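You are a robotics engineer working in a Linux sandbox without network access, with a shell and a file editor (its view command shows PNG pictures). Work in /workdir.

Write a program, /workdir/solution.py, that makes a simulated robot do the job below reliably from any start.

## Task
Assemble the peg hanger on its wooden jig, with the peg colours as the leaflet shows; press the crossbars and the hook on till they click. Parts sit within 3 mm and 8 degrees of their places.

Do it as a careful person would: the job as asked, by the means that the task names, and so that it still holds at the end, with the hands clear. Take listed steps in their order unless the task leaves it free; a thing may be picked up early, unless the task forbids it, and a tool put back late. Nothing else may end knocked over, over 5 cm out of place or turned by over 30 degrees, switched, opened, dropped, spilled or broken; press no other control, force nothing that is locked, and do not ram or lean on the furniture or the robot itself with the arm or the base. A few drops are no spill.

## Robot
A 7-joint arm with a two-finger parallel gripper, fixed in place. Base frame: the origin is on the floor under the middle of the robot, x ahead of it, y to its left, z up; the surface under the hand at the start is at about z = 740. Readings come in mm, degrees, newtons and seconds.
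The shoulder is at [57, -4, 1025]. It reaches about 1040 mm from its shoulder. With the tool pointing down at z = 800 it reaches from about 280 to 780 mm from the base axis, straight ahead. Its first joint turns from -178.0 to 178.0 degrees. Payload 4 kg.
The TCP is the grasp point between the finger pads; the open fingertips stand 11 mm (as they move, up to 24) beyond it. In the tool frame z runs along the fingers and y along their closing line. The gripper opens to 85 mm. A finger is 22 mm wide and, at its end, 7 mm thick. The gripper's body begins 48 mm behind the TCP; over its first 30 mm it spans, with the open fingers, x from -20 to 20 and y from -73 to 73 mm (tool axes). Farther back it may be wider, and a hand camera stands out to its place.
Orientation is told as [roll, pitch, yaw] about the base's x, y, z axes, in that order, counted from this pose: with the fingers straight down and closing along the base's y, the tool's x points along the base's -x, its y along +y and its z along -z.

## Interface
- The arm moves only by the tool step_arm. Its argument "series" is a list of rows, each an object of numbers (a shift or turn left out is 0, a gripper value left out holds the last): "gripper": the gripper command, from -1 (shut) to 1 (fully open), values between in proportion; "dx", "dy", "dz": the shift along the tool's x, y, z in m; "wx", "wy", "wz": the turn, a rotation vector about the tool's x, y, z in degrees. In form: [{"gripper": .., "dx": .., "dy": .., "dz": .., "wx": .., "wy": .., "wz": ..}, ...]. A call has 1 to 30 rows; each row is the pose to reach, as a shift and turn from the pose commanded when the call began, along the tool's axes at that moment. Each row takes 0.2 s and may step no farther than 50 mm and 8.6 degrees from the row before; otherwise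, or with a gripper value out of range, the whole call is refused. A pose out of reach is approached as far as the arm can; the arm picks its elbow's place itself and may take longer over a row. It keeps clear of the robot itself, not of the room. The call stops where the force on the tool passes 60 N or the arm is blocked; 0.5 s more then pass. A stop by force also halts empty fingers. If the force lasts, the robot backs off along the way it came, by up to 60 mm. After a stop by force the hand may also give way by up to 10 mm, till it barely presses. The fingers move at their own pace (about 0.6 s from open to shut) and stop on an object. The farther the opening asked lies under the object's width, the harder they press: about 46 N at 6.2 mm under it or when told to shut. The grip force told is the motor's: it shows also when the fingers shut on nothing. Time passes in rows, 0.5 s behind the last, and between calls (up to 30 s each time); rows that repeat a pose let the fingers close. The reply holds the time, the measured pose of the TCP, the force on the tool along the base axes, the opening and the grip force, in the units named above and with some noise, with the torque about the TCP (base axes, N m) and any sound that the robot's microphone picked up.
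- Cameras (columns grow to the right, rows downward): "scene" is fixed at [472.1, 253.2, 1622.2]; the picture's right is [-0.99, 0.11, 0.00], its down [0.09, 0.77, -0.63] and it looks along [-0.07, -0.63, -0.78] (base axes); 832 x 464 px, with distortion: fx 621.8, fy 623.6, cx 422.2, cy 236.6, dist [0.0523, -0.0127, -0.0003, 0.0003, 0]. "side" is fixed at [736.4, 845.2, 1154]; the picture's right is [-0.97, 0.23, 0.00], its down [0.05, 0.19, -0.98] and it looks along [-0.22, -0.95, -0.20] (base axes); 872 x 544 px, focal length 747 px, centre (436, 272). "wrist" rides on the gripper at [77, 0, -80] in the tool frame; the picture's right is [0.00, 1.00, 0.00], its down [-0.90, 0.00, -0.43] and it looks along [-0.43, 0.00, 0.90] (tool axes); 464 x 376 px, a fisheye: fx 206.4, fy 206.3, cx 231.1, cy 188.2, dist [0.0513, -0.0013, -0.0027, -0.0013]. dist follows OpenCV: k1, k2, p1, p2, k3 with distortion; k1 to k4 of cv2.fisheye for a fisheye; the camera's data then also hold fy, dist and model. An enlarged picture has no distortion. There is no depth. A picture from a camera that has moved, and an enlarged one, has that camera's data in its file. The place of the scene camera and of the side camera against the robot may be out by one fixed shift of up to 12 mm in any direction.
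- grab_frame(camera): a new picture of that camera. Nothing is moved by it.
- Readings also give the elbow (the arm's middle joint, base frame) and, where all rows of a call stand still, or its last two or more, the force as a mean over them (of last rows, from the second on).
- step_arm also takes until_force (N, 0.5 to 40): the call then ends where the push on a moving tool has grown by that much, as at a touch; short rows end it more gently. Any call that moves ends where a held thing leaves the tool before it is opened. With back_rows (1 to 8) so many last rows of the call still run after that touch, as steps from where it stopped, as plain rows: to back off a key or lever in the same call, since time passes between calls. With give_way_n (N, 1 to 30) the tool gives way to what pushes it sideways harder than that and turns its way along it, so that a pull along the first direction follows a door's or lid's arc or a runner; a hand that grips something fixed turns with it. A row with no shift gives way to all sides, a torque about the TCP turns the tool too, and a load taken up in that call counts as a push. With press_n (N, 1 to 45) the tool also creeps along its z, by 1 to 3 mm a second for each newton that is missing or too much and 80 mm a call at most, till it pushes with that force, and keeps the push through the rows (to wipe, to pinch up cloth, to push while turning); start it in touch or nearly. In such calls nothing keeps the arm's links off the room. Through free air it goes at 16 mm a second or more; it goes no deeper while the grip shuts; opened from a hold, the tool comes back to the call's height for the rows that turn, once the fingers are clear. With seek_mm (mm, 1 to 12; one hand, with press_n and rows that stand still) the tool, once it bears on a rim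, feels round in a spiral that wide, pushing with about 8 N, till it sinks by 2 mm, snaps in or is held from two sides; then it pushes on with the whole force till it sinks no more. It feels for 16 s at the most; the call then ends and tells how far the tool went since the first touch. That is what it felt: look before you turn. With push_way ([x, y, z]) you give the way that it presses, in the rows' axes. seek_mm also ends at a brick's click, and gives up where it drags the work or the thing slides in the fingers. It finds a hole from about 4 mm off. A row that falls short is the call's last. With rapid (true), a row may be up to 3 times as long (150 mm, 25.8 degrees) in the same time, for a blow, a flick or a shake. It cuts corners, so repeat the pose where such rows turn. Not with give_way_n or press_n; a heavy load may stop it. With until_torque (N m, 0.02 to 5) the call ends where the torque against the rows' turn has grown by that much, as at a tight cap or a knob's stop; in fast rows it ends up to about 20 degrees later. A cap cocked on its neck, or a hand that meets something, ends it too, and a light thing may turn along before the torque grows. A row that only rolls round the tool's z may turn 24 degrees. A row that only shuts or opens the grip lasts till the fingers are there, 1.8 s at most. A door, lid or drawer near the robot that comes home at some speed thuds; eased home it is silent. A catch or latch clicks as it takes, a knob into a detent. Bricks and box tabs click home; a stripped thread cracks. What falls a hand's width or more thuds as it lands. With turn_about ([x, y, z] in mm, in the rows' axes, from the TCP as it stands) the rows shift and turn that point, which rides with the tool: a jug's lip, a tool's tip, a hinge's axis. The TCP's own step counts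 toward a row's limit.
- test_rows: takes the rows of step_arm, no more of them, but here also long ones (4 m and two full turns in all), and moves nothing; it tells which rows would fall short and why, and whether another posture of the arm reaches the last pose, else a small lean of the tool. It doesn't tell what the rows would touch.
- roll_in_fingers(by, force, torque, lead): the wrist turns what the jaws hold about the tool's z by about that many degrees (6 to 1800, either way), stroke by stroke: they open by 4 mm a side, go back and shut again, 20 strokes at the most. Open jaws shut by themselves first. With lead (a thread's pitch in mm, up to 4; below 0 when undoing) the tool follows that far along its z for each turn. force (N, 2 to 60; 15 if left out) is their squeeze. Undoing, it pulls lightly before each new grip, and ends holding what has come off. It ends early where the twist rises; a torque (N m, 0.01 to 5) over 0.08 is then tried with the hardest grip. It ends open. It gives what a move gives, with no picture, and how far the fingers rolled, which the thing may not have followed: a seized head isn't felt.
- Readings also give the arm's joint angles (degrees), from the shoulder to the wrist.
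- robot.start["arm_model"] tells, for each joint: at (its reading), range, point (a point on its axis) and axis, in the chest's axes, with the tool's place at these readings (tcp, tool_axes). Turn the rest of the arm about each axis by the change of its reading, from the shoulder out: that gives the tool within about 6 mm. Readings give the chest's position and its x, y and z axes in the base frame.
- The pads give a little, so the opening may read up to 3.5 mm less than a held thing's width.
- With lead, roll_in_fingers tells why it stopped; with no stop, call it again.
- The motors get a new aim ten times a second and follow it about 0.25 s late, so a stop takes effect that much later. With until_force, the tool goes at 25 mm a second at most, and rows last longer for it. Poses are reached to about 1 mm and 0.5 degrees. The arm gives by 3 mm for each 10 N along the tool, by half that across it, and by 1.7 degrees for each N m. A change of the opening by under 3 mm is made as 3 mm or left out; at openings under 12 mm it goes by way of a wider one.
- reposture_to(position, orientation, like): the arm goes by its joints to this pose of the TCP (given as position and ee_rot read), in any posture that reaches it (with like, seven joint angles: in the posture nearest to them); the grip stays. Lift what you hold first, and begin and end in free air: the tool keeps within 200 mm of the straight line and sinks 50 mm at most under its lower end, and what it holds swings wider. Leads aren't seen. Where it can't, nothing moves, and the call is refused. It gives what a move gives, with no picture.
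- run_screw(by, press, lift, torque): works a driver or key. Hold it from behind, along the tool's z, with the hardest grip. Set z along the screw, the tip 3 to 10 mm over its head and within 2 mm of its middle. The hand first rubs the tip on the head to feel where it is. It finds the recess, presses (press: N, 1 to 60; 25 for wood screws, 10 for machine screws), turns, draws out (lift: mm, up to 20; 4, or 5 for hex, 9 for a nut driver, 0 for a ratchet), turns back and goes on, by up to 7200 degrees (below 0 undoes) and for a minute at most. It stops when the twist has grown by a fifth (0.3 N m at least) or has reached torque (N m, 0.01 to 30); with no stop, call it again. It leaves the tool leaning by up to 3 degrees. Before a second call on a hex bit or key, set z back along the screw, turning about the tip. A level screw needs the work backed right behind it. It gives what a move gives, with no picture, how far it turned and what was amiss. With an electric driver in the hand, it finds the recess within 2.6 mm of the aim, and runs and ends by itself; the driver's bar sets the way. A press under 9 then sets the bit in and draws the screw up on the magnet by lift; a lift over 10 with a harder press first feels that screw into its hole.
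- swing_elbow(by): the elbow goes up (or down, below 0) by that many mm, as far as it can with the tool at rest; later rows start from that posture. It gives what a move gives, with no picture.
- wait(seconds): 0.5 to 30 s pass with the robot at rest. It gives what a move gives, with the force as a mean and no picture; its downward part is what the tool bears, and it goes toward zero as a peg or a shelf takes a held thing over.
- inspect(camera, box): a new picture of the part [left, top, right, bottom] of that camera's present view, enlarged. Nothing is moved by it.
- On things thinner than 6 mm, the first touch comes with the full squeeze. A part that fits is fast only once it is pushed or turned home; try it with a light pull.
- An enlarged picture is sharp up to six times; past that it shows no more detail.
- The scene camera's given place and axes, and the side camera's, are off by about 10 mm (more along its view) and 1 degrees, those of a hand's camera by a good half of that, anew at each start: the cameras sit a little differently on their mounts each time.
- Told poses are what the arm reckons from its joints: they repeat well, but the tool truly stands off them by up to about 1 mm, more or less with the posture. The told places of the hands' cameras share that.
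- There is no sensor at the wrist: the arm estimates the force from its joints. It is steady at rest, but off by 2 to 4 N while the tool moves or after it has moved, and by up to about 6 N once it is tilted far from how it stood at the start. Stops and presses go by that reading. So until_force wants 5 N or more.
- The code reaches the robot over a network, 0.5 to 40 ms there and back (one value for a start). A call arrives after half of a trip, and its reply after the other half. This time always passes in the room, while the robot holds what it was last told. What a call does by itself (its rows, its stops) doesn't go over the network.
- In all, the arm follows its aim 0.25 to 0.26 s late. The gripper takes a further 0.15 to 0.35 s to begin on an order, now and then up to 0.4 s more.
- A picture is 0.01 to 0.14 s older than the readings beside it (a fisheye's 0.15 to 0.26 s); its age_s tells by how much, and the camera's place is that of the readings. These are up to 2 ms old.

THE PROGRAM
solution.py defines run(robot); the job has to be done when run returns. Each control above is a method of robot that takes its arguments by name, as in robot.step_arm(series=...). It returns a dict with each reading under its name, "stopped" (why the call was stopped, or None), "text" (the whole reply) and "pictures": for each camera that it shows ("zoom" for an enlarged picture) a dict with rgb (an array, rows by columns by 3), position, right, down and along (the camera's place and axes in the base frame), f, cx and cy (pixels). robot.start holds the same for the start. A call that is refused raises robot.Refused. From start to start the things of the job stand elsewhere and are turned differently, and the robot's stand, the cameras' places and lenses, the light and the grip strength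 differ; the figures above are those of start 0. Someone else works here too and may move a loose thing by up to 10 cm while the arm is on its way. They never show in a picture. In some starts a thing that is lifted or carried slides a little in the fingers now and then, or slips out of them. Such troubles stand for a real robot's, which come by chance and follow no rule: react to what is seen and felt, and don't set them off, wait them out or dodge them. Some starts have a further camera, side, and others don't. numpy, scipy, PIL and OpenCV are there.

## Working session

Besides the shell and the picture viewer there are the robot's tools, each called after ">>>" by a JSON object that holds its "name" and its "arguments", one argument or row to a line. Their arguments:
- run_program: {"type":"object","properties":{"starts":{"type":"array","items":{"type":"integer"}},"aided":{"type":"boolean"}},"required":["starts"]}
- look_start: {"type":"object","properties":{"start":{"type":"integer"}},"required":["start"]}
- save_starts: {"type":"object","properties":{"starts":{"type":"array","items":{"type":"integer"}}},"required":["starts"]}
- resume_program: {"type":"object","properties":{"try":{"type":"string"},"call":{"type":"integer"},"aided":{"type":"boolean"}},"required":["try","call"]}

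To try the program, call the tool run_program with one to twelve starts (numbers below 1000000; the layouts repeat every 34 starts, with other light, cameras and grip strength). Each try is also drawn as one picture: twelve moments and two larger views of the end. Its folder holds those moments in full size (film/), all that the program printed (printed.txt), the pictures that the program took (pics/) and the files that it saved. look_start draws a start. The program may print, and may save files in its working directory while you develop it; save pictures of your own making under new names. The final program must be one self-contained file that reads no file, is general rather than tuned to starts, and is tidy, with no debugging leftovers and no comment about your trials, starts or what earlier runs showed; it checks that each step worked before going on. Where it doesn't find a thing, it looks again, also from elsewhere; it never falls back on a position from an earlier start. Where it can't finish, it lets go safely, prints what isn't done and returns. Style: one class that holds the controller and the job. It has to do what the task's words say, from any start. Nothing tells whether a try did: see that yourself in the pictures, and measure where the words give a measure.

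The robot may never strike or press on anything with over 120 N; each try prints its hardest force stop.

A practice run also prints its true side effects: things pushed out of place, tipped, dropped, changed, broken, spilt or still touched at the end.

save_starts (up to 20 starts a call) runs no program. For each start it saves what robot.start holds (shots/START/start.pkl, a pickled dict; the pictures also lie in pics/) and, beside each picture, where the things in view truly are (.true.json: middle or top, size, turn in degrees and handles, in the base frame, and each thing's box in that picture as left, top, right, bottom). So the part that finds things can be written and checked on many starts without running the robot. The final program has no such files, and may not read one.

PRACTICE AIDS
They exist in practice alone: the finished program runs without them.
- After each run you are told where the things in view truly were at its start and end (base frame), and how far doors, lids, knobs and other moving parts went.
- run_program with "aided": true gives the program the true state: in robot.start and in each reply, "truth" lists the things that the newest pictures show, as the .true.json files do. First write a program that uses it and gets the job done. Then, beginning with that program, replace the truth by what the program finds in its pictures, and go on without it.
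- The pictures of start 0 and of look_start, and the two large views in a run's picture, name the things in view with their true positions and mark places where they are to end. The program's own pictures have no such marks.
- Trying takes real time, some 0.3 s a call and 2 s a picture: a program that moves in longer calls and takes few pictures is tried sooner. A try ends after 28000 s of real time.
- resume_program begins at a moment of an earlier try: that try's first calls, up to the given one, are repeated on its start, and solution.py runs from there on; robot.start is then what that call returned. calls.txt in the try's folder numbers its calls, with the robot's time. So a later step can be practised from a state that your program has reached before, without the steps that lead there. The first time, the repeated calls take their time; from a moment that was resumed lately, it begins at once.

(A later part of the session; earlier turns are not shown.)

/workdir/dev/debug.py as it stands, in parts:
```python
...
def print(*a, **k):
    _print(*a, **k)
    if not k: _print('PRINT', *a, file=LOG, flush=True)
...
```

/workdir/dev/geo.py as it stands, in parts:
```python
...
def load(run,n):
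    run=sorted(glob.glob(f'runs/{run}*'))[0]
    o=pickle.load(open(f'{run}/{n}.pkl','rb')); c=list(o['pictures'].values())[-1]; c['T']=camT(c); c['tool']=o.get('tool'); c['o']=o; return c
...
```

```bash
cd /workdir && cat src/e_plan.py src/f_handle.py src/z_end.py
```

```text
    # ------------------------------------------------------------------------------ planning

    def strain(self, tool, opening, obstacles, own):
        """What speaks against bringing the hand to a pose; infinite where it cannot be done."""
        way = [tool, backed(tool, HOVER), raised(tool, 45)]
        if slant(tool[:3, 2], -Z) > 61 or not all(self.reaches(m) for m in way):
            return np.inf
        fingers = finger_boxes(opening)
        hand = np.vstack([fingers, HAND_BOXES + np.outer([0, 1, 0, 0, 0], (4, 4, 4))])
        if corners(moved(tool, hand))[..., 2].min() < 0.2 or gap(moved(tool, fingers), own, 1) < 0.5:
            return np.inf
        rooms = []
        for m in way + [backed(tool, d) for d in (4, 15, 35)] + [raised(tool, 20)]:
            rooms.append(gap(moved(m, hand), obstacles, 5))
            if rooms[-1] < 0.2:
                return np.inf
        arm = self.posture(tool)
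        return (5 * (5 - min(rooms[1:])) + 0.3 * max(0, arm.span - 695)
                + 0.2 * max(0, abs(arm.roll) - 125) + 0.5 * max(0, 40 - arm.bend))

    def grips(self, thing, m, twists):
        """The grips that can be had on the thing at m, the best first."""
        kind, obstacles, grips = thing.kind, self.obstacles(thing), []
        for site, side, tilt, (skew, lean) in itertools.product(kind.sites, (1, -1), TILTS, twists):
            slope = abs(m[2, :3] @ site.across)
            if slope > (0.35 if twists is SQUARE else 0.72) or abs(tilt) > site.most_tilt \
                    or (lean and site.width not in range(12, 17)):
                continue
            grip = SimpleNamespace(site=site, side=side, tilt=tilt, skew=skew, lean=lean)
            grip.opening = min(85, site.opening + 0.4 * abs(skew))
            tool = gripping(m, grip)
            grip.cost = (site.cost + 0.5 * abs(tilt) + abs(skew) + 2 * abs(lean) + 50 * slope
                         + self.strain(tool, grip.opening, obstacles, moved(m, kind.boxes)))
            if grip.cost < np.inf:
                grip.hold = held_by(tool, m, site)
                grips.append(grip)
        return sorted(grips, key=lambda grip: grip.cost)

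    def plans(self, thing, grips, targets):
        """For each target that can be had, the best of the grips to take the thing there."""
        obstacles = self.obstacles(thing)
        plans = []
        for target, handicap in targets:
            best = SimpleNamespace(cost=np.inf)
            for grip in grips:
                if grip.cost + handicap >= best.cost:
                    break
                cost = grip.cost + handicap + self.strain(
                    target @ inv(grip.hold), grip.site.width + RELEASE, obstacles, NO_BOXES)
                if cost < best.cost:
                    best = SimpleNamespace(**{**vars(grip), "cost": cost, "target": target})
            plans += [best] * bool(best.cost < np.inf)
        return sorted(plans, key=lambda plan: plan.cost)

    def stopovers(self, thing, rest):
        """Poses in free places of the table, each with a handicap for the lack of room."""
        kind = thing.kind
        obstacles = np.vstack([self.obstacles(thing), boxes([block(135, 95, (0, 100))])])
        low, high = self.table[0] + 40, self.table[1] - 40
        spots = []
        for x, y in itertools.product(*(np.arange(b, a, -20) for a, b in zip(low, high))):
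            room = gap(boxes([block(1, 1, (0, 150))], pose((x, y, 0))), obstacles, 110)
            span = self.posture(pose((x, y, 60)) @ TOOL_DOWN).span
            spots.append((0.2 * (110 - room) + 0.2 * abs(span - 580) * (span > 580), x, y))
        chosen, targets = [], []
        for handicap, x, y in sorted(spots):
            if len(targets) > 36 or any(np.hypot(x - a, y - b) < 70 for a, b in chosen):
                continue
            chosen.append((x, y))
            for yaw in range(0, 360, 30):
                m = rested(kind, pose((x, y, 0), Z * yaw) @ rest @ pose(-kind.middle), 0)
                points = apply(m, kind.points)[:, :2]
                if (points > low - 30).all() and (points < high + 30).all() \
                        and gap(moved(m, kind.boxes), obstacles) > 14:
                    targets.append((m, handicap))
        return targets

    def direct(self, thing, m, seats):
        return self.plans(thing, self.grips(thing, m, SQUARE), seats)

    def detour(self, thing, grips, seats, rests):
        """A move to a free place of the table from which the thing can go on to its seat."""
        for number, rest in enumerate(rests):
            for plan in self.plans(thing, grips, self.stopovers(thing, rest))[:8]:
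                onward = self.grips(thing, plan.target, SQUARE)
                if self.plans(thing, onward, seats) \
                        or self.detour(thing, onward, seats, rests[:min(number, 1)]):
                    return plan
        return None

    # ------------------------------------------------------------------------------ handling

    def measure(self, thing, spread, reach=5.0, view=None, guess=None):
        """The thing's pose as seen from where the hand is now."""
        guess = thing.pose if guess is None else guess
        view = view or self.look(apply(guess, thing.kind.points))
        screens = np.vstack([self.obstacles(thing), moved(self.tool, self.body(self.opening))])
        m, support = self.fit(thing.kind, guess, [view], spread, screens, reach)
        if support < 0.4:
            raise Trouble(f"the {thing.kind.name} is not where it should be")
        return m

    def check_hold(self):
        name = self.held.kind.name
        if self.opening < 1.8:
            self.held = None
            raise Trouble(f"the {name} is not in the fingers")
        if not -4.5 < self.opening - self.held_width < 3:
            raise Trouble(f"the {name} is askew in the fingers")

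    def measure_grip(self, spread=IN_FINGERS, also=np.zeros((0, 3))):
        """Looks how the held thing sits in the fingers now; the view also takes in other points."""
        self.check_hold()
        kind, expected = self.held.kind, self.tool @ self.grip
        view = self.look(np.vstack([apply(expected, kind.points), also]), 12)
        view.opening -= 2
        if kind.slides:  # A held peg's head is in deep shade and its tip is pale with gloss.
            darkness = np.interp(view.rgb.min(2), (30, 65, 140, 200), (0.65, 0.3, 0.3, 0))
            view.maps[kind.colour] = np.float32(np.maximum(self.coloured(view, kind.colour), darkness))
        axes = frame(self.tool[:3, 3], self.tool[:3, 1], -Z)
        m, support = self.fit(kind, expected, [view], spread, NO_BOXES, 5, axes)
        if support < 0.55:
            slides = [self.tool @ spun(Z * 20, Y * turn) @ pose(X * shift) @ self.grip
                      for shift in (0, -9, 9, -18, 18) for turn in (0, -10, 10, -22, 22, -35, 35)]
            m, support = max([(m, support + 0.15)] + [
                self.fit(kind, slid, [view], SLID, NO_BOXES, 8, axes) for slid in slides],
                key=lambda result: result[1])
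        if support < 0.45:
            raise Trouble(f"the {kind.name} cannot be made out in the fingers")
        self.grip = inv(self.tool) @ m
        return view

    def pick(self, thing, plan):
        kind, site = thing.kind, plan.site
        self.travel(backed(gripping(thing.pose, plan), HOVER), plan.opening)
        thing.pose = self.measure(thing, thing.spread)
        tool = gripping(thing.pose, plan)
        floors = np.vstack([self.obstacles(thing), boxes([block(900, 900, (-10, 0))])])
        touches = gap(moved(backed(tool, -1.2), finger_boxes(site.width + 1)), floors, 1) < 0
        self.settle(backed(tool, HOVER - 10), 1.2)
        met = self.feel((backed(tool, 10), 5), (backed(tool, -4 * touches), 2))
        short = (inv(self.tool) @ tool)[2, 3]
        if short > 2.5:
            raise Trouble(f"the fingers met something near the {kind.name}")
        if met or touches:
            lift = max(0, short + 0.5 + tip_reach(site.width) - tip_reach(plan.opening))
            self.settle(backed(tool, lift), 1.0)
        self.set_fingers(0)
        if not -4.5 < self.opening - site.width < 3:
            self.set_fingers(max(plan.opening, self.opening + RELEASE))
            raise Trouble(f"the fingers have missed the {kind.name}")
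        self.held, self.held_width = thing, site.width
        self.grip = held_by(self.tool, thing.pose, site)
        self.move(self.line(self.aim, raised(self.aim, 40), 10))
        self.check_hold()

    def let_go(self):
        """Opens the fingers a little and backs away from the held thing."""
        self.held.pose, self.held = self.tool @ self.grip, None
        self.set_fingers(max(self.opening, self.held_width) + RELEASE)
        near, far = backed(self.tool, 12), backed(self.tool, HOVER)
        self.move(self.line(self.aim, near, 6) + self.line(near, far, 20))

    def lower(self, target, height):
        """Lowers the held thing from that height till it rests on the table, and lets go."""
        thing = self.held
        self.feel((raised(target, height) @ inv(self.grip), 4),
                  (raised(target, -3.5) @ inv(self.grip), 1.5))
        self.step(self.line(self.aim, raised(self.tool, -0.3), 20) * 2)
        self.let_go()
        thing.pose, thing.spread = rested(thing.kind, thing.pose, 0), RESTING

    def set_down(self, target):
        self.travel(raised(target, 30) @ inv(self.grip))
        self.measure_grip()
        self.settle(raised(target, 15) @ inv(self.grip), 1.2)
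        self.lower(target, 5)

    def press(self, most):
        """Pushes down harder and harder till a click is heard or that force is reached."""
        for _ in range(14):
            if self.clicked or self.push - self.idle_push > most:
                break
            if self.step([raised(self.aim, -1.5)] + [raised(self.aim, -3)] * 2):
                break
        self.step(self.line(self.aim, raised(self.tool, -1.5), 8))

    def press_home(self, kind, seat):
        """Presses a thing home with the fingertips, one on each side of its middle."""
        place = seat @ pose(Z * kind.shoulder)
        tools = [backed(frame(place[:3, 3], side * place[:3, 1], -Z), tip_reach(kind.straddle))
                 for side in (1, -1)]
        tool = min(tools, key=lambda m: abs(self.posture(m).roll))
        self.travel(backed(tool, HOVER), kind.straddle)
        self.settle(backed(tool, HOVER - 5), 1.2)
        self.feel((backed(tool, 15), 5), (backed(tool, -3 * kind.clicks), 2))
        if kind.clicks:
            self.press(48)
        self.move(self.line(self.aim, backed(tool, HOVER), 20))

    def gauge(self, seat):
        """Touches the crossbar with the held peg, over a post, to learn how low its tip hangs.

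        Gives a view of the tip and of the crossbar's end.
        """
        side = np.sign(seat[1, 3])
        spot = raised(pose(Y * (side * POST - seat[1, 3])) @ seat, PEG_SHANK)
        self.travel(raised(spot, 16) @ inv(self.grip))
        self.measure_grip()
        self.settle(raised(spot, 9) @ inv(self.grip))
        if not self.feel((raised(spot, -12) @ inv(self.grip), 1.5)):
            raise Trouble("the peg does not touch the crossbar")
        peg = self.tool @ self.grip
        ray = peg[:3, 3] - (self.tool @ self.mount)[:3, 3]
        self.grip = inv(self.tool) @ pose(ray * (spot[2, 3] - peg[2, 3]) / ray[2]) @ peg
        self.move(self.line(self.aim, raised(spot, 5) @ inv(self.grip), 8))
        return self.measure_grip(GAUGED, [spot[:3, 3] + Y * side * (BAR_REACH - POST)])

    def aim_at(self, step, seat):
        """Measures the held thing and what it is to go on; gives the seat as it really stands."""
        base, view = step.on.thing, None
        if step.kind.slides:
            view = self.gauge(seat)
        else:
            self.travel(raised(seat, step.kind.entry + 16) @ inv(self.grip))
            self.measure_grip()
        return self.measure(base, IN_JIG, 3, view) @ inv(base.pose) @ seat

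    def lies_level(self, bar):
        view = self.look(apply(bar.pose, bar.kind.points))
        screens = np.vstack([self.obstacles(bar), moved(self.tool, self.body(self.opening))])
        m, support = self.fit(bar.kind, bar.pose, [view], (0.4, 0.4, 1, 3, 0.1, 0.2), screens, 3)
        return support > 0.4 and slant(m[:3, 2]) < 1.2

    def insert(self, step, seat):
        """Brings the held thing into its seat, aiming anew each time that it meets a rim.

        A push on the rim of an outer hole would tip the hanger over long before it is felt,
        so there the crossbar is looked at as soon as the peg's tip is in.
        """
        kind = step.kind

        def tool(target, height):
            return raised(target, height) @ inv(self.grip)

        for miss in ((0, 0), (0, 0), (1, 0), (-1, 0), (0, 1), (0, -1)):
            target = pose((*miss, 0)) @ self.aim_at(step, seat)
            self.settle(tool(target, kind.entry + 4), 1.0)
            self.clicked = False
            met = self.feel((tool(target, kind.entry - 2.5), 1.2))
            if not met and (abs(seat[1, 3]) < POST or self.lies_level(step.on.thing)):
                self.feel((tool(target, 5), 3), (tool(target, 2 if kind.slides else -2.5), 1.5))
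                self.check_hold()
                if (self.tool @ self.grip)[2, 3] - target[2, 3] < kind.slack:
                    return target
            self.move(self.line(self.aim, tool(target, kind.entry + 16), 3))
        raise Trouble(f"the {kind.name} does not go into its seat")

    def put_away(self):
        """Lays the held thing down in a free place, without relying on how it is held."""
        thing, obstacles = self.held, self.obstacles()

        def cost(option):
            tool = option[0] @ inv(self.grip)
            return (min(self.strain(tool, self.opening + RELEASE, obstacles, NO_BOXES), 200)
                    + 4 * slant(tool[:3, 2], -Z) + 1000 * (not self.reaches(tool)) + option[1])

        target = min((option for rest in thing.kind.rests
                      for option in self.stopovers(thing, rest)), key=cost)[0]
        self.travel(raised(target, 50) @ inv(self.grip))
        self.lower(target, 5)

    # ------------------------------------------------------------------------------ the job

    def steps(self, colours):
        """The leaflet's steps: the kind of part, its seat and the step that it builds on."""
        def step(kind, seat, on):
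            return SimpleNamespace(kind=kind, seat=seat, on=on, thing=None, done=False, tries=0)

        jig = SimpleNamespace(thing=Thing(JIG, np.eye(4), RESTING), done=True)
        spine = step(SPINE, pose(Z * CRADLE_FLOOR), jig)
        level = CRADLE_FLOOR + SPINE_HEIGHT
        bars = {x: step(CROSSBAR, pose((x, 0, level), Z * 90), spine) for x in BAR_PLACES}
        pegs = [step(kind, pose((x, y, level + BAR_HEIGHT - PEG_SHANK)), bars[x])
                for (x, y), kind in sorted(colours.items(), key=lambda item: (
                    list(PEGS).index(item[1].colour), abs(item[0][1])))]
        return [spine, *bars.values(), *pegs, step(HOOK, pose(Z * (level + BAR_HEIGHT)), spine)]

    @staticmethod
    def seats(step):
        """Where a part may be let go: in its seat or, if it slides home, a little above it."""
        return [(raised(step.seat @ turn, height), 3 * height) for turn in step.kind.likes
                for height in np.arange(0, step.kind.slack - 4, 8)]

    def move_aside(self, thing, seats):
        for twists in (SQUARE, TWISTED):
            grips = self.grips(thing, thing.pose, twists)
            plan = self.detour(thing, grips, seats, thing.kind.rests)
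            if plan:
                self.pick(thing, plan)
                return self.set_down(plan.target)
        raise Trouble(f"there is no way to take the {thing.kind.name}")

    def bring(self, step):
        """Fetches a part, by way of the table if it lies the wrong way, and puts it in its seat."""
        kind, seats = step.kind, self.seats(step)
        for _ in range(4):
            loose = [thing for thing in self.things if thing.kind is kind and not thing.seated]
            if not loose:
                raise Trouble(f"no {kind.name} is to be found")
            ways = [(plan, thing) for thing in loose
                    for plan in self.direct(thing, thing.pose, seats)]
            if ways:
                break
            self.move_aside(loose[0], seats)
        else:
            raise Trouble(f"the {kind.name} cannot be turned the right way")
        plan, thing = min(ways, key=lambda way: way[0].cost)
        seat = raised(plan.target, step.seat[2, 3] - plan.target[2, 3])
        self.pick(thing, plan)
        step.place = self.insert(step, seat)
        if not kind.slides:
            self.press(28 if kind.clicks else 0)
        self.let_go()
        thing.pose, thing.seated, step.thing = seat, True, thing

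    def do(self, step):
        """Carries out a step and makes sure that its part is home."""
        kind, self.clicked = step.kind, False
        if step.thing is None:
            self.bring(step)
        else:
            self.press_home(kind, step.place)
        for last in (False, True):
            m = self.measure(step.thing, SEATED, guess=step.place)
            step.done = distance(m, step.place) < 2.5 and (self.clicked or not kind.clicks)
            if step.done:
                return
            if not last:
                self.press_home(kind, step.place)
        raise Trouble(f"the {kind.name} is not home")

    def review(self, steps):
        """Looks at the hanger from several sides and strikes out what is not in its seat."""
        placed = [step for step in steps if step.thing]
        if not placed:
            return
        points = np.vstack([apply(step.thing.pose, step.kind.points) for step in placed])
        views = [self.look_from(eye, heading, lean, points) for eye, heading, lean in (
            ((-70, 30, 345), 0, 15), ((0, 20, 345), 90, 20), ((70, 30, 345), 180, 15))]
        for step in placed:
            thing = step.thing
            m, support = self.fit(step.kind, thing.pose, views, LOOSE, self.obstacles(thing), 3)
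            off = norm(apply(m, step.kind.middle) - apply(thing.pose, step.kind.middle))
            if support < 0.3 or off > 2.8 or norm(turn_of(inv(m) @ thing.pose)) > 7:
                print(f"a {step.kind.name} is out of its seat")
                thing.seated, step.thing, step.done = False, None, False

    def free_hand(self):
        """Gets the hand out of touch, and empty."""
        self.move(self.line(self.aim, self.drawn_in(raised(self.tool, 60)), 10))
        if self.held and self.opening > 1.8:
            self.put_away()
        self.held = None

    def work(self, steps):
        """Does what is still to do; the hook is first moved if the hanger would cover it."""
        hanger = boxes([block(125, 90, (0, 100))])
        for hook in [thing for thing in self.things if thing.kind is HOOK and not thing.seated]:
            if not steps[0].thing and steps[-1].tries < 2 \
                    and gap(moved(hook.pose, HOOK.boxes), hanger) < 25:
                steps[-1].tries += 1
                self.move_aside(hook, self.seats(steps[-1]))
        for step in steps:
            if step.on.done and not step.done and step.tries < TRIES:
                step.tries += 1
                self.do(step)

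    def assemble(self):
        self.find_jig()
        self.survey()
        steps = self.steps(self.read_leaflet())
        for setbacks in range(SETBACKS):
            try:
                if setbacks:
                    self.free_hand()
                    self.review(steps)
                    self.survey()
                self.work(steps)
                self.review(steps)
            except (Trouble, self.robot.Refused) as trouble:
                print(trouble)
                continue
            if all(step.done or step.tries >= TRIES or not step.on.done for step in steps):
                break
        return [step.kind.name for step in steps if not step.done]

    def run(self):
        try:
            left = self.assemble()
        except (Trouble, self.robot.Refused) as trouble:
            left = [f"the whole hanger ({trouble})"]
        if not left:
            print("The hanger is assembled.")
            return
        print("Not done:", ", ".join(left))
        try:
            self.free_hand()
        except (Trouble, self.robot.Refused) as trouble:
            print(trouble)
            self.set_fingers(self.opening + RELEASE)


def run(robot):
    Assembler(robot).run()
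```

```bash
cd /workdir && cat dev/build.py dev/ed.py dev/debug.py dev/off.py dev/t_drop.py dev/sheet.py dev/m_survey.py; ls; ls tries 2>/dev/null | head -80
```

```text
import sys,glob
src=''.join(open(f).read() for f in sorted(glob.glob('src/*.py')))
mode=sys.argv[1] if len(sys.argv)>1 else 'dev'
if mode!='final':
    src+=open('dev/debug.py').read()
    src+=open(sys.argv[2]).read() if len(sys.argv)>2 else 'def MAIN(job): job.run()\n'
compile(src,'solution.py','exec'); open('solution.py','w').write(src); print(len(src.split('\n')),'lines')
import ast,builtins,re
tree=ast.parse(src); names=set(dir(builtins))
for n in ast.walk(tree):
    if isinstance(n,ast.Name) and isinstance(n.ctx,ast.Store): names.add(n.id)
    elif isinstance(n,(ast.FunctionDef,ast.ClassDef)): names.add(n.name)
    elif isinstance(n,ast.arg): names.add(n.arg)
    elif isinstance(n,ast.alias): names.add((n.asname or n.name).split('.')[0])
    elif isinstance(n,ast.ExceptHandler): names.add(n.name)
print('unknown names',{n.id for n in ast.walk(tree) if isinstance(n,ast.Name)}-names)
attrs={n.attr for n in ast.walk(tree) if isinstance(n,ast.Attribute) and isinstance(n.value,ast.Name) and n.value.id=='self'}
have={n.attr for n in ast.walk(tree) if isinstance(n,ast.Attribute) and isinstance(n.ctx,ast.Store)}|names
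print('unknown attrs',attrs-have)
def sub(path, old, new):
    path=path if '/' in path else __import__('glob').glob(f'src/{path}_*.py')[0]
    s=open(path).read(); assert s.count(old)==1,(path,old,s.count(old)); open(path,'w').write(s.replace(old,new))
def between(path, a, b, new):
    path=path if '/' in path else __import__('glob').glob(f'src/{path}_*.py')[0]
    s=open(path).read(); i=s.index(a); j=s.index(b,i) if b else len(s); open(path,'w').write(s[:i]+new+s[j:])


# ================================================================ development only
import sys, pickle, time, os, traceback
np.set_printoptions(suppress=True, linewidth=200, precision=2, formatter={'float_kind': lambda v: f'{v:.1f}'.replace('.0', '').replace('-0 ', '0 '), 'int_kind': str})
class Rec:
    def __init__(s, r):
        s.r, s.start, s.Refused, s.f, s.n, s.np = r, r.start, r.Refused, open('rec.pkl', 'wb'), 0, 0
        if 'wrist' not in r.start.get('pictures', {}): s.start = dict(r.start, pictures=r.grab_frame(camera='wrist')['pictures'])
        s.save('start', {}, s.start)
    def save(s, name, kw, o):
        o = dict(o)
        if 'pictures' in o: o['pictures'] = {k: dict(p, rgb=cv2.imencode('.png', p['rgb'])[1]) for k, p in o['pictures'].items()}
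        pickle.dump((name, kw, o), s.f); s.f.flush()
    def __getattr__(s, name):
        def call(**kw):
            o = getattr(s.r, name)(**kw); s.n += 1; s.save(name, kw, o); return o
        return call
def fmt(m): return f'{np.round(m[:3,3],1)}{np.round(turn_of(m),1)}'
def tfmt(m): return f'{np.round(m[:3,3],1)} psi {angle(Y,m[:3,1],Z):.0f} lean {slant(m[:3,2],-Z):.0f}'
class Dev(Assembler):
    nfit = 0; save_fits = True
    def log(s, *a): print(f'#{s.robot.n}', *a, file=LOG, flush=True)
    def step(s, poses, opening=None, **o):
        r = super().step(poses, opening, **o); t = s.text
        extra = [l for l in t.split('\n') if l.split(':')[0] not in ('clock','position','ee_rot','wrist_force','wrist_torque','opening','finger_force','joint angles','elbow','chest position','chest axes','mean force',"joints allow a turn about the tool's z of")]
        s.log(f' step{len(poses)}', ('' if opening is None else f'g{opening:.0f}') + ('uf' if o else ''), tfmt(s.tool), 'err', np.round(s.tool[:3,3]-poses[-1][:3,3],1), round(norm(turn_of(inv(s.tool)@poses[-1])),1), 'F', np.round(s.last['wrist_force']).astype(int), 'op', s.opening, (r or '')[:45], extra or '')
        return r
    def pick(s, thing, plan):
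        s.log('PICK', thing.kind.name, fmt(thing.pose), 'site', plan.site.at.round(), 'w', plan.site.width, 'side', plan.side, 'tilt', plan.tilt, 'cost', round(plan.cost), '->', fmt(plan.target)); super().pick(thing, plan)
    def insert(s, step, seat):
        s.log('INSERT', step.kind.name); t = super().insert(step, seat); s.log('  in at', fmt(inv(t) @ s.tool @ s.grip)); return t
    def press_home(s, *a): s.log('PRESS_HOME'); super().press_home(*a)
    def review(s, *a): s.log('REVIEW'); super().review(*a)
    def set_down(s, *a): s.log('SET_DOWN'); super().set_down(*a)
    def survey(s, *a):
        s.log('SURVEY'); super().survey(*a)
        for t in s.things:
            if not t.seated and ('peg' not in t.kind.name or abs(t.pose[2,2]) < 0.99): s.log('  found', t.kind.name, fmt(t.pose))
    def note(s, reply):
        s.text = reply['text']; s.last = reply; return super().note(reply)
    def fit(s, kind, guess, views, spread, screens, reach=5.0, axes=np.eye(4), calibrate=False):
        m, sup = super().fit(kind, guess, views, spread, screens, reach, axes, calibrate)
        s.nfit += 1
        if spread is SLID: return m, sup
        if len(views) == 1:
            v = views[0]
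            with open('fits.pkl', 'ab') as f: pickle.dump((s.nfit, kind.name, guess, dict(vars(v), maps={}, rgb=cv2.imencode('.png', (v.rgb / s.balance).round().astype(np.uint8))[1]), s.balance, spread, screens, reach, axes, s.mount), f)
        s.log(f' fit{s.nfit} {kind.name} v{len(views)} sup {sup:.2f}', fmt(inv(axes) @ m), 'd', np.round(apply(inv(axes) @ m, kind.middle) - apply(inv(axes) @ guess, kind.middle), 1), np.round(turn_of(inv(axes) @ m @ inv(guess) @ axes), 1))
        if s.save_fits and len(views) <= 2:
            v = views[-1]; im = v.rgb[:, :, ::-1].clip(0, 255).astype(np.uint8).copy(); p, sp, n = s.outline(kind, m, v, screens)
            if len(sp):
                o, g = s.edges(v, kind.colour, sp, n, 3)
                for (x, y), gg in zip(sp, g & (abs(o) < 1.5)): cv2.circle(im, (int(round(x)), int(round(y))), 0 if gg else 1, (0, 255, 0) if gg else (255, 0, 255), -1)
            cv2.imwrite(f'{OUT}fit{s.nfit}.jpg', im)
        return m, sup
OUT = ''
_print = print
def print(*a, **k):
    _print(*a, **k)
    if not k: _print('PRINT', *a, file=LOG, flush=True)
def run(robot):
    global LOG
    LOG = open('log.txt', 'w'); job = Dev(Rec(robot)); t = time.process_time()
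    try: MAIN(job)
    except Exception: print(' < '.join(f'{f.name}:{f.lineno}' for f in traceback.extract_tb(sys.exc_info()[2])[:1:-1]), repr(sys.exc_info()[1]))
    print('calls', job.robot.n, 'cpu', round(time.process_time() - t), 'clock', job.last['clock'])
import sys,pickle,glob,time,json,os
exec(compile(''.join(open(f).read() for f in sorted(glob.glob('src/*.py'))),'src','exec'))
np.set_printoptions(suppress=True,linewidth=200,precision=2)
sys.path.insert(0,'dev'); from geo import tile
def job_of(run):
    s=int(run.split('start')[1])%34
    j=Assembler(SimpleNamespace(start=pickle.load(open(f'shots/{s}/start.pkl','rb'))))
    j.origin,j.mount,j.shoulder,V,j.tool=pickle.load(open(f'{run}/survey.pkl','rb'))
    for v in V: v.rgb=v.rgb.astype(np.float32)
    j.fixtures['jig']=JIG_BOXES
    return j,V
def overlay(j,kind,m,v,screens=NO_BOXES,im=None):
    if im is None: im=v.rgb[:,:,::-1].clip(0,255).astype(np.uint8).copy()
    p,s,n=j.outline(kind,m,v,screens)
    if len(s):
        o,g=j.edges(v,kind.colour,s,n,3)
        for (x,y),gg in zip(s,g&(abs(o)<1.5)): cv2.circle(im,(int(round(x)),int(round(y))),0 if gg else 1,(0,255,0) if gg else (255,0,255),-1)
    return im
def records(run):
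    out=[]
    with open(f'{run}/rec.pkl','rb') as f:
        while True:
            try: out.append(pickle.load(f))
            except EOFError: return out
def toolpose(t):
    m=pose(t['position']); m[:3,:3]=Rotation.from_euler('xyz',t['ee_rot'],degrees=True).as_matrix(); return m@TOOL_DOWN
def fits_of(run):
    out={}
    with open(glob.glob(f'runs/{run}*')[0]+'/fits.pkl','rb') as f:
        while True:
            try: n,name,guess,v,bal,spread,screens,reach,axes,mount=pickle.load(f)
            except EOFError: return out
            v=SimpleNamespace(**v); v.rgb=cv2.imdecode(v.rgb,1)*bal
            out[n]=SimpleNamespace(name=name,guess=guess,view=v,spread=spread,screens=screens,reach=reach,axes=axes,mount=mount)
def blank():
    return Assembler(SimpleNamespace(start=pickle.load(open('shots/0/start.pkl','rb'))))
exec(open('dev/off.py').read())
def desc(p): return 'NONE' if not p else f"at{p.site.at.round()} w{p.site.width} d{p.site.depth} s{p.side} t{p.tilt} k{p.skew} l{p.lean} c{p.cost:.0f} -> {p.target[:3,3].round()} z{p.target[:3,2].round(1)}"
def world(r):
    c=f'{r}/world.pkl'
    j,V=job_of(r)
    if not os.path.exists(c):
        if r<'runs/013':
            j.balance_white(V[4])
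            for v in V: v.rgb*=j.balance
        j.find_table(V); j.find_leaflet(V); j.find_rack(V); j.find_parts(V)
        pickle.dump((j.table,j.leaflet,j.rack,j.fixtures,[(t.kind.name,t.pose) for t in j.things]),open(c,'wb'))
    j.table,j.leaflet,j.rack,j.fixtures,T=pickle.load(open(c,'rb'))
    j.things=[Thing(PARTS[n][0],m,RESTING) for n,m in T]
    return j,j.steps({(x,y):k for x,k in zip(BAR_PLACES,PEGS.values()) for y in PEG_PLACES})
def chain(j,x,seats,verbose=True):
    out=[]
    for _ in range(4):
        ps=j.direct(x,x.pose,seats)
        if ps: out.append('direct '+desc(ps[0])); return True,out
        for tw in (SQUARE,TWISTED):
            g=j.grips(x,x.pose,tw); p=j.detour(x,g,seats,x.kind.rests)
            if p: break
        out.append(f'detour({len(g)}) '+desc(p))
        if not p: return False,out
        x.pose=p.target
    return False,out
def seat_upto(j,steps,n):
    for st in steps[:n]:
        x=next(x for x in j.things if x.kind is st.kind and not x.seated); x.pose=st.seat; x.seated=True
if __name__=='__main__':
    j,steps=world('runs/012_start27'); h=next(x for x in j.things if x.kind is HOOK); print(h.pose.round(2), j.leaflet[:3,3])
    t=time.time(); print(*chain(j,h,j.seats(steps[-1]))[1],round(time.time()-t),sep='\n')
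    j,steps=world('runs/012_start0'); seat_upto(j,steps,9); st=steps[9]
    x=next(x for x in j.things if x.kind is st.kind and not x.seated)
    for m in (pose((-163,33.3,4),(-86.3,20.4,-21.1)),pose((-162.7,32.5,5),(-48.2,77,50.8))):
        x.pose=m; t=time.time(); print(*chain(j,x,j.seats(st))[1],round(time.time()-t),sep='\n')
import cv2,sys,numpy as np
def sheet(files,h=420,w=1500,out='v/a.png'):
    rows=[[]]
    for f in files:
        im=cv2.imread(f); s=min(h/im.shape[0],w/2/im.shape[1]*1.0); im=cv2.resize(im,None,fx=s,fy=s,interpolation=cv2.INTER_AREA if s<1 else cv2.INTER_CUBIC)
        cv2.putText(im,f.split('/')[-1][:-4],(3,14),0,0.5,(0,255,255),1); im=np.pad(im,((0,h-im.shape[0]),(0,2),(0,0)))
        if sum(i.shape[1] for i in rows[-1])+im.shape[1]>w: rows.append([])
        rows[-1].append(im)
    rows=[np.hstack(r) for r in rows]; W=max(r.shape[1] for r in rows)
    cv2.imwrite(out,np.vstack([np.pad(r,((0,2),(0,W-r.shape[1]),(0,0))) for r in rows]))
if __name__=='__main__':
    import glob
    h=int(sys.argv[1]); run=glob.glob(f'runs/{sys.argv[2]}*')[0]
    sheet([f'{run}/fit{a}.jpg' if a.isdigit() else f'{run}/{a}' for a in sys.argv[3:]],h)
def MAIN(job):
    job.find_jig(); V=job.overview()
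    for v in V: v.maps={}; v.rgb=v.rgb.astype(np.uint8)
    pickle.dump((job.origin,job.mount,job.shoulder,V,job.tool),open('survey.pkl','wb'))
dev
pics
runs
shots
solution.py
src
start0
v
```

View /workdir/start0/pics/000_scene.png

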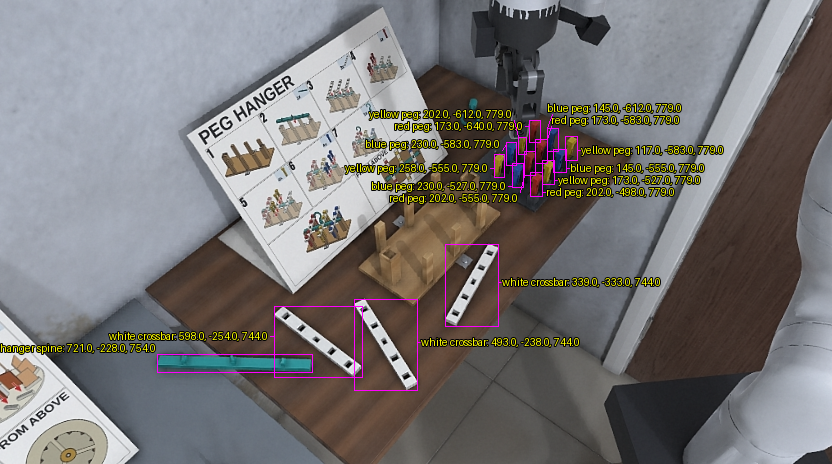

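```bash
cd /workdir && ls runs shots | head -120 | tr '\n' ' '; echo; ls runs/019*; python - <<'E'
import json
for s in (0,27):
    import glob
    f=glob.glob(f'shots/{s}/pics/*scene*.true.json')
    d=json.load(open(f[0]))
    print(json.dumps(d)[:1500])
E
```

```text
runs: 003_start0 004_start0 005_start0 006_start0 007_start2 007_start4 007_start8 008_start10 008_start12 008_start16 008_start17 008_start20 008_start29 008_start3 009_start0 009_start20 009_start3 010_start20 011_start3 012_start0 012_start16 012_start25 012_start27 013_start0 014_start0 015_start0 016_start0 017_start0 018_start0 019_start0  shots: 0 1 10 11 12 13 14 15 16 17 18 19 2 20 21 22 23 24 25 26 27 28 29 3 30 31 32 33 4 5 6 7 8 9 
calls.txt
film
film.png
fit16.jpg
fit17.jpg
fit18.jpg
fit19.jpg
fit20.jpg
fit31.jpg
fit32.jpg
fit33.jpg
fit330.jpg
fit331.jpg
fit332.jpg
fit333.jpg
fit334.jpg
fit335.jpg
fit336.jpg
fit337.jpg
fit338.jpg
fit339.jpg
fit34.jpg
fit340.jpg
fit35.jpg
fit36.jpg
fit37.jpg
fit38.jpg
fit39.jpg
fit40.jpg
fit41.jpg
fit42.jpg
fit43.jpg
fit44.jpg
fit45.jpg
fit46.jpg
fit47.jpg
fit48.jpg
fit49.jpg
fit50.jpg
fit51.jpg
fit52.jpg
fit53.jpg
fit54.jpg
fit55.jpg
fit56.jpg
fit57.jpg
fit58.jpg
fit59.jpg
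fit60.jpg
fit61.jpg
fit62.jpg
fit63.jpg
fit64.jpg
fit65.jpg
fit66.jpg
fit67.jpg
fit68.jpg
fit69.jpg
fit70.jpg
fits.pkl
log.txt
pics
printed.txt
rec.pkl
solution.py
{"time_s": 0.0, "things": [{"name": "hanger spine", "centre": [721.0, -228.0, 754.0], "size": [230.0, 16.0, 29.0], "yaw": 172.0, "tilt": 0, "foot_top_z": [740.0, 769.0], "box": [157, 354, 312, 372]}, {"name": "red peg", "centre": [202.0, -555.0, 779.0], "size": [16.0, 12.0, 66.0], "yaw": -135.0, "tilt": 0, "foot_top_z": [746.0, 812.0], "box": [524, 151, 535, 175]}, {"name": "red peg", "centre": [202.0, -498.0, 779.0], "size": [16.0, 12.0, 66.0], "yaw": -135.0, "tilt": 0, "foot_top_z": [746.0, 812.0], "box": [530, 172, 542, 196]}, {"name": "red peg", "centre": [173.0, -640.0, 779.0], "size": [16.0, 12.0, 66.0], "yaw": -135.0, "tilt": 0, "foot_top_z": [746.0, 812.0], "box": [529, 120, 540, 142]}, {"name": "red peg", "centre": [173.0, -583.0, 779.0], "size": [16.0, 12.0, 66.0], "yaw": -135.0, "tilt": 0, "foot_top_z": [746.0, 812.0], "box": [535, 139, 547, 163]}, {"name": "yellow peg", "centre": [117.0, -583.0, 779.0], "size": [16.0, 12.0, 66.0], "yaw": -135.0, "tilt": 0, "foot_top_z": [746.0, 812.0], "box": [565, 136, 577, 160]}, {"name": "yellow peg", "centre": [258.0, -555.0, 779.0], "size": [16.0, 12.0, 66.0], "yaw": -135.0, "tilt": 0, "foot_top_z": [746.0, 812.0], "box": [494, 154, 504, 177]}, {"name": "yellow peg", "centre": [173.0, -527.0, 779.0], "size": [16.0, 12.0, 66.0], "yaw": -135.0, "tilt": 0, "foot_top_z": [746.0, 812.0], "box": [542, 160, 554, 184]}, {"name": "yellow peg", "centre": [202.0, -612.0, 779.0], "size": [16.0, 12.0, 66.0], "yaw": -135.0, "tilt": 0, "foo
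{"time_s": 0.0, "things": [{"name": "hanger spine", "centre": [854.0, -280.0, 754.0], "size": [230.0, 16.0, 29.0], "yaw": -39.0, "tilt": 0, "foot_top_z": [740.0, 769.0], "box": [169, 353, 297, 427]}, {"name": "red peg", "centre": [343.0, -555.0, 779.0], "size": [16.0, 12.0, 66.0], "yaw": -135.0, "tilt": 0, "foot_top_z": [746.0, 812.0], "box": [504, 193, 514, 217]}, {"name": "red peg", "centre": [343.0, -498.0, 779.0], "size": [16.0, 12.0, 66.0], "yaw": -135.0, "tilt": 0, "foot_top_z": [746.0, 812.0], "box": [513, 212, 523, 237]}, {"name": "red peg", "centre": [315.0, -640.0, 779.0], "size": [16.0, 12.0, 66.0], "yaw": -135.0, "tilt": 0, "foot_top_z": [746.0, 812.0], "box": [506, 165, 515, 188]}, {"name": "red peg", "centre": [315.0, -583.0, 779.0], "size": [16.0, 12.0, 66.0], "yaw": -135.0, "tilt": 0, "foot_top_z": [746.0, 812.0], "box": [514, 182, 524, 205]}, {"name": "yellow peg", "centre": [258.0, -583.0, 779.0], "size": [16.0, 12.0, 66.0], "yaw": -135.0, "tilt": 0, "foot_top_z": [746.0, 812.0], "box": [541, 179, 552, 201]}, {"name": "yellow peg", "centre": [400.0, -555.0, 779.0], "size": [16.0, 12.0, 66.0], "yaw": -135.0, "tilt": 0, "foot_top_z": [746.0, 812.0], "box": [475, 197, 484, 221]}, {"name": "yellow peg", "centre": [315.0, -527.0, 779.0], "size": [16.0, 12.0, 66.0], "yaw": -135.0, "tilt": 0, "foot_top_z": [746.0, 812.0], "box": [523, 200, 533, 224]}, {"name": "yellow peg", "centre": [343.0, -612.0, 779.0], "size": [16.0, 12.0, 66.0], "yaw": -135.0, "tilt": 0, "foo
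```

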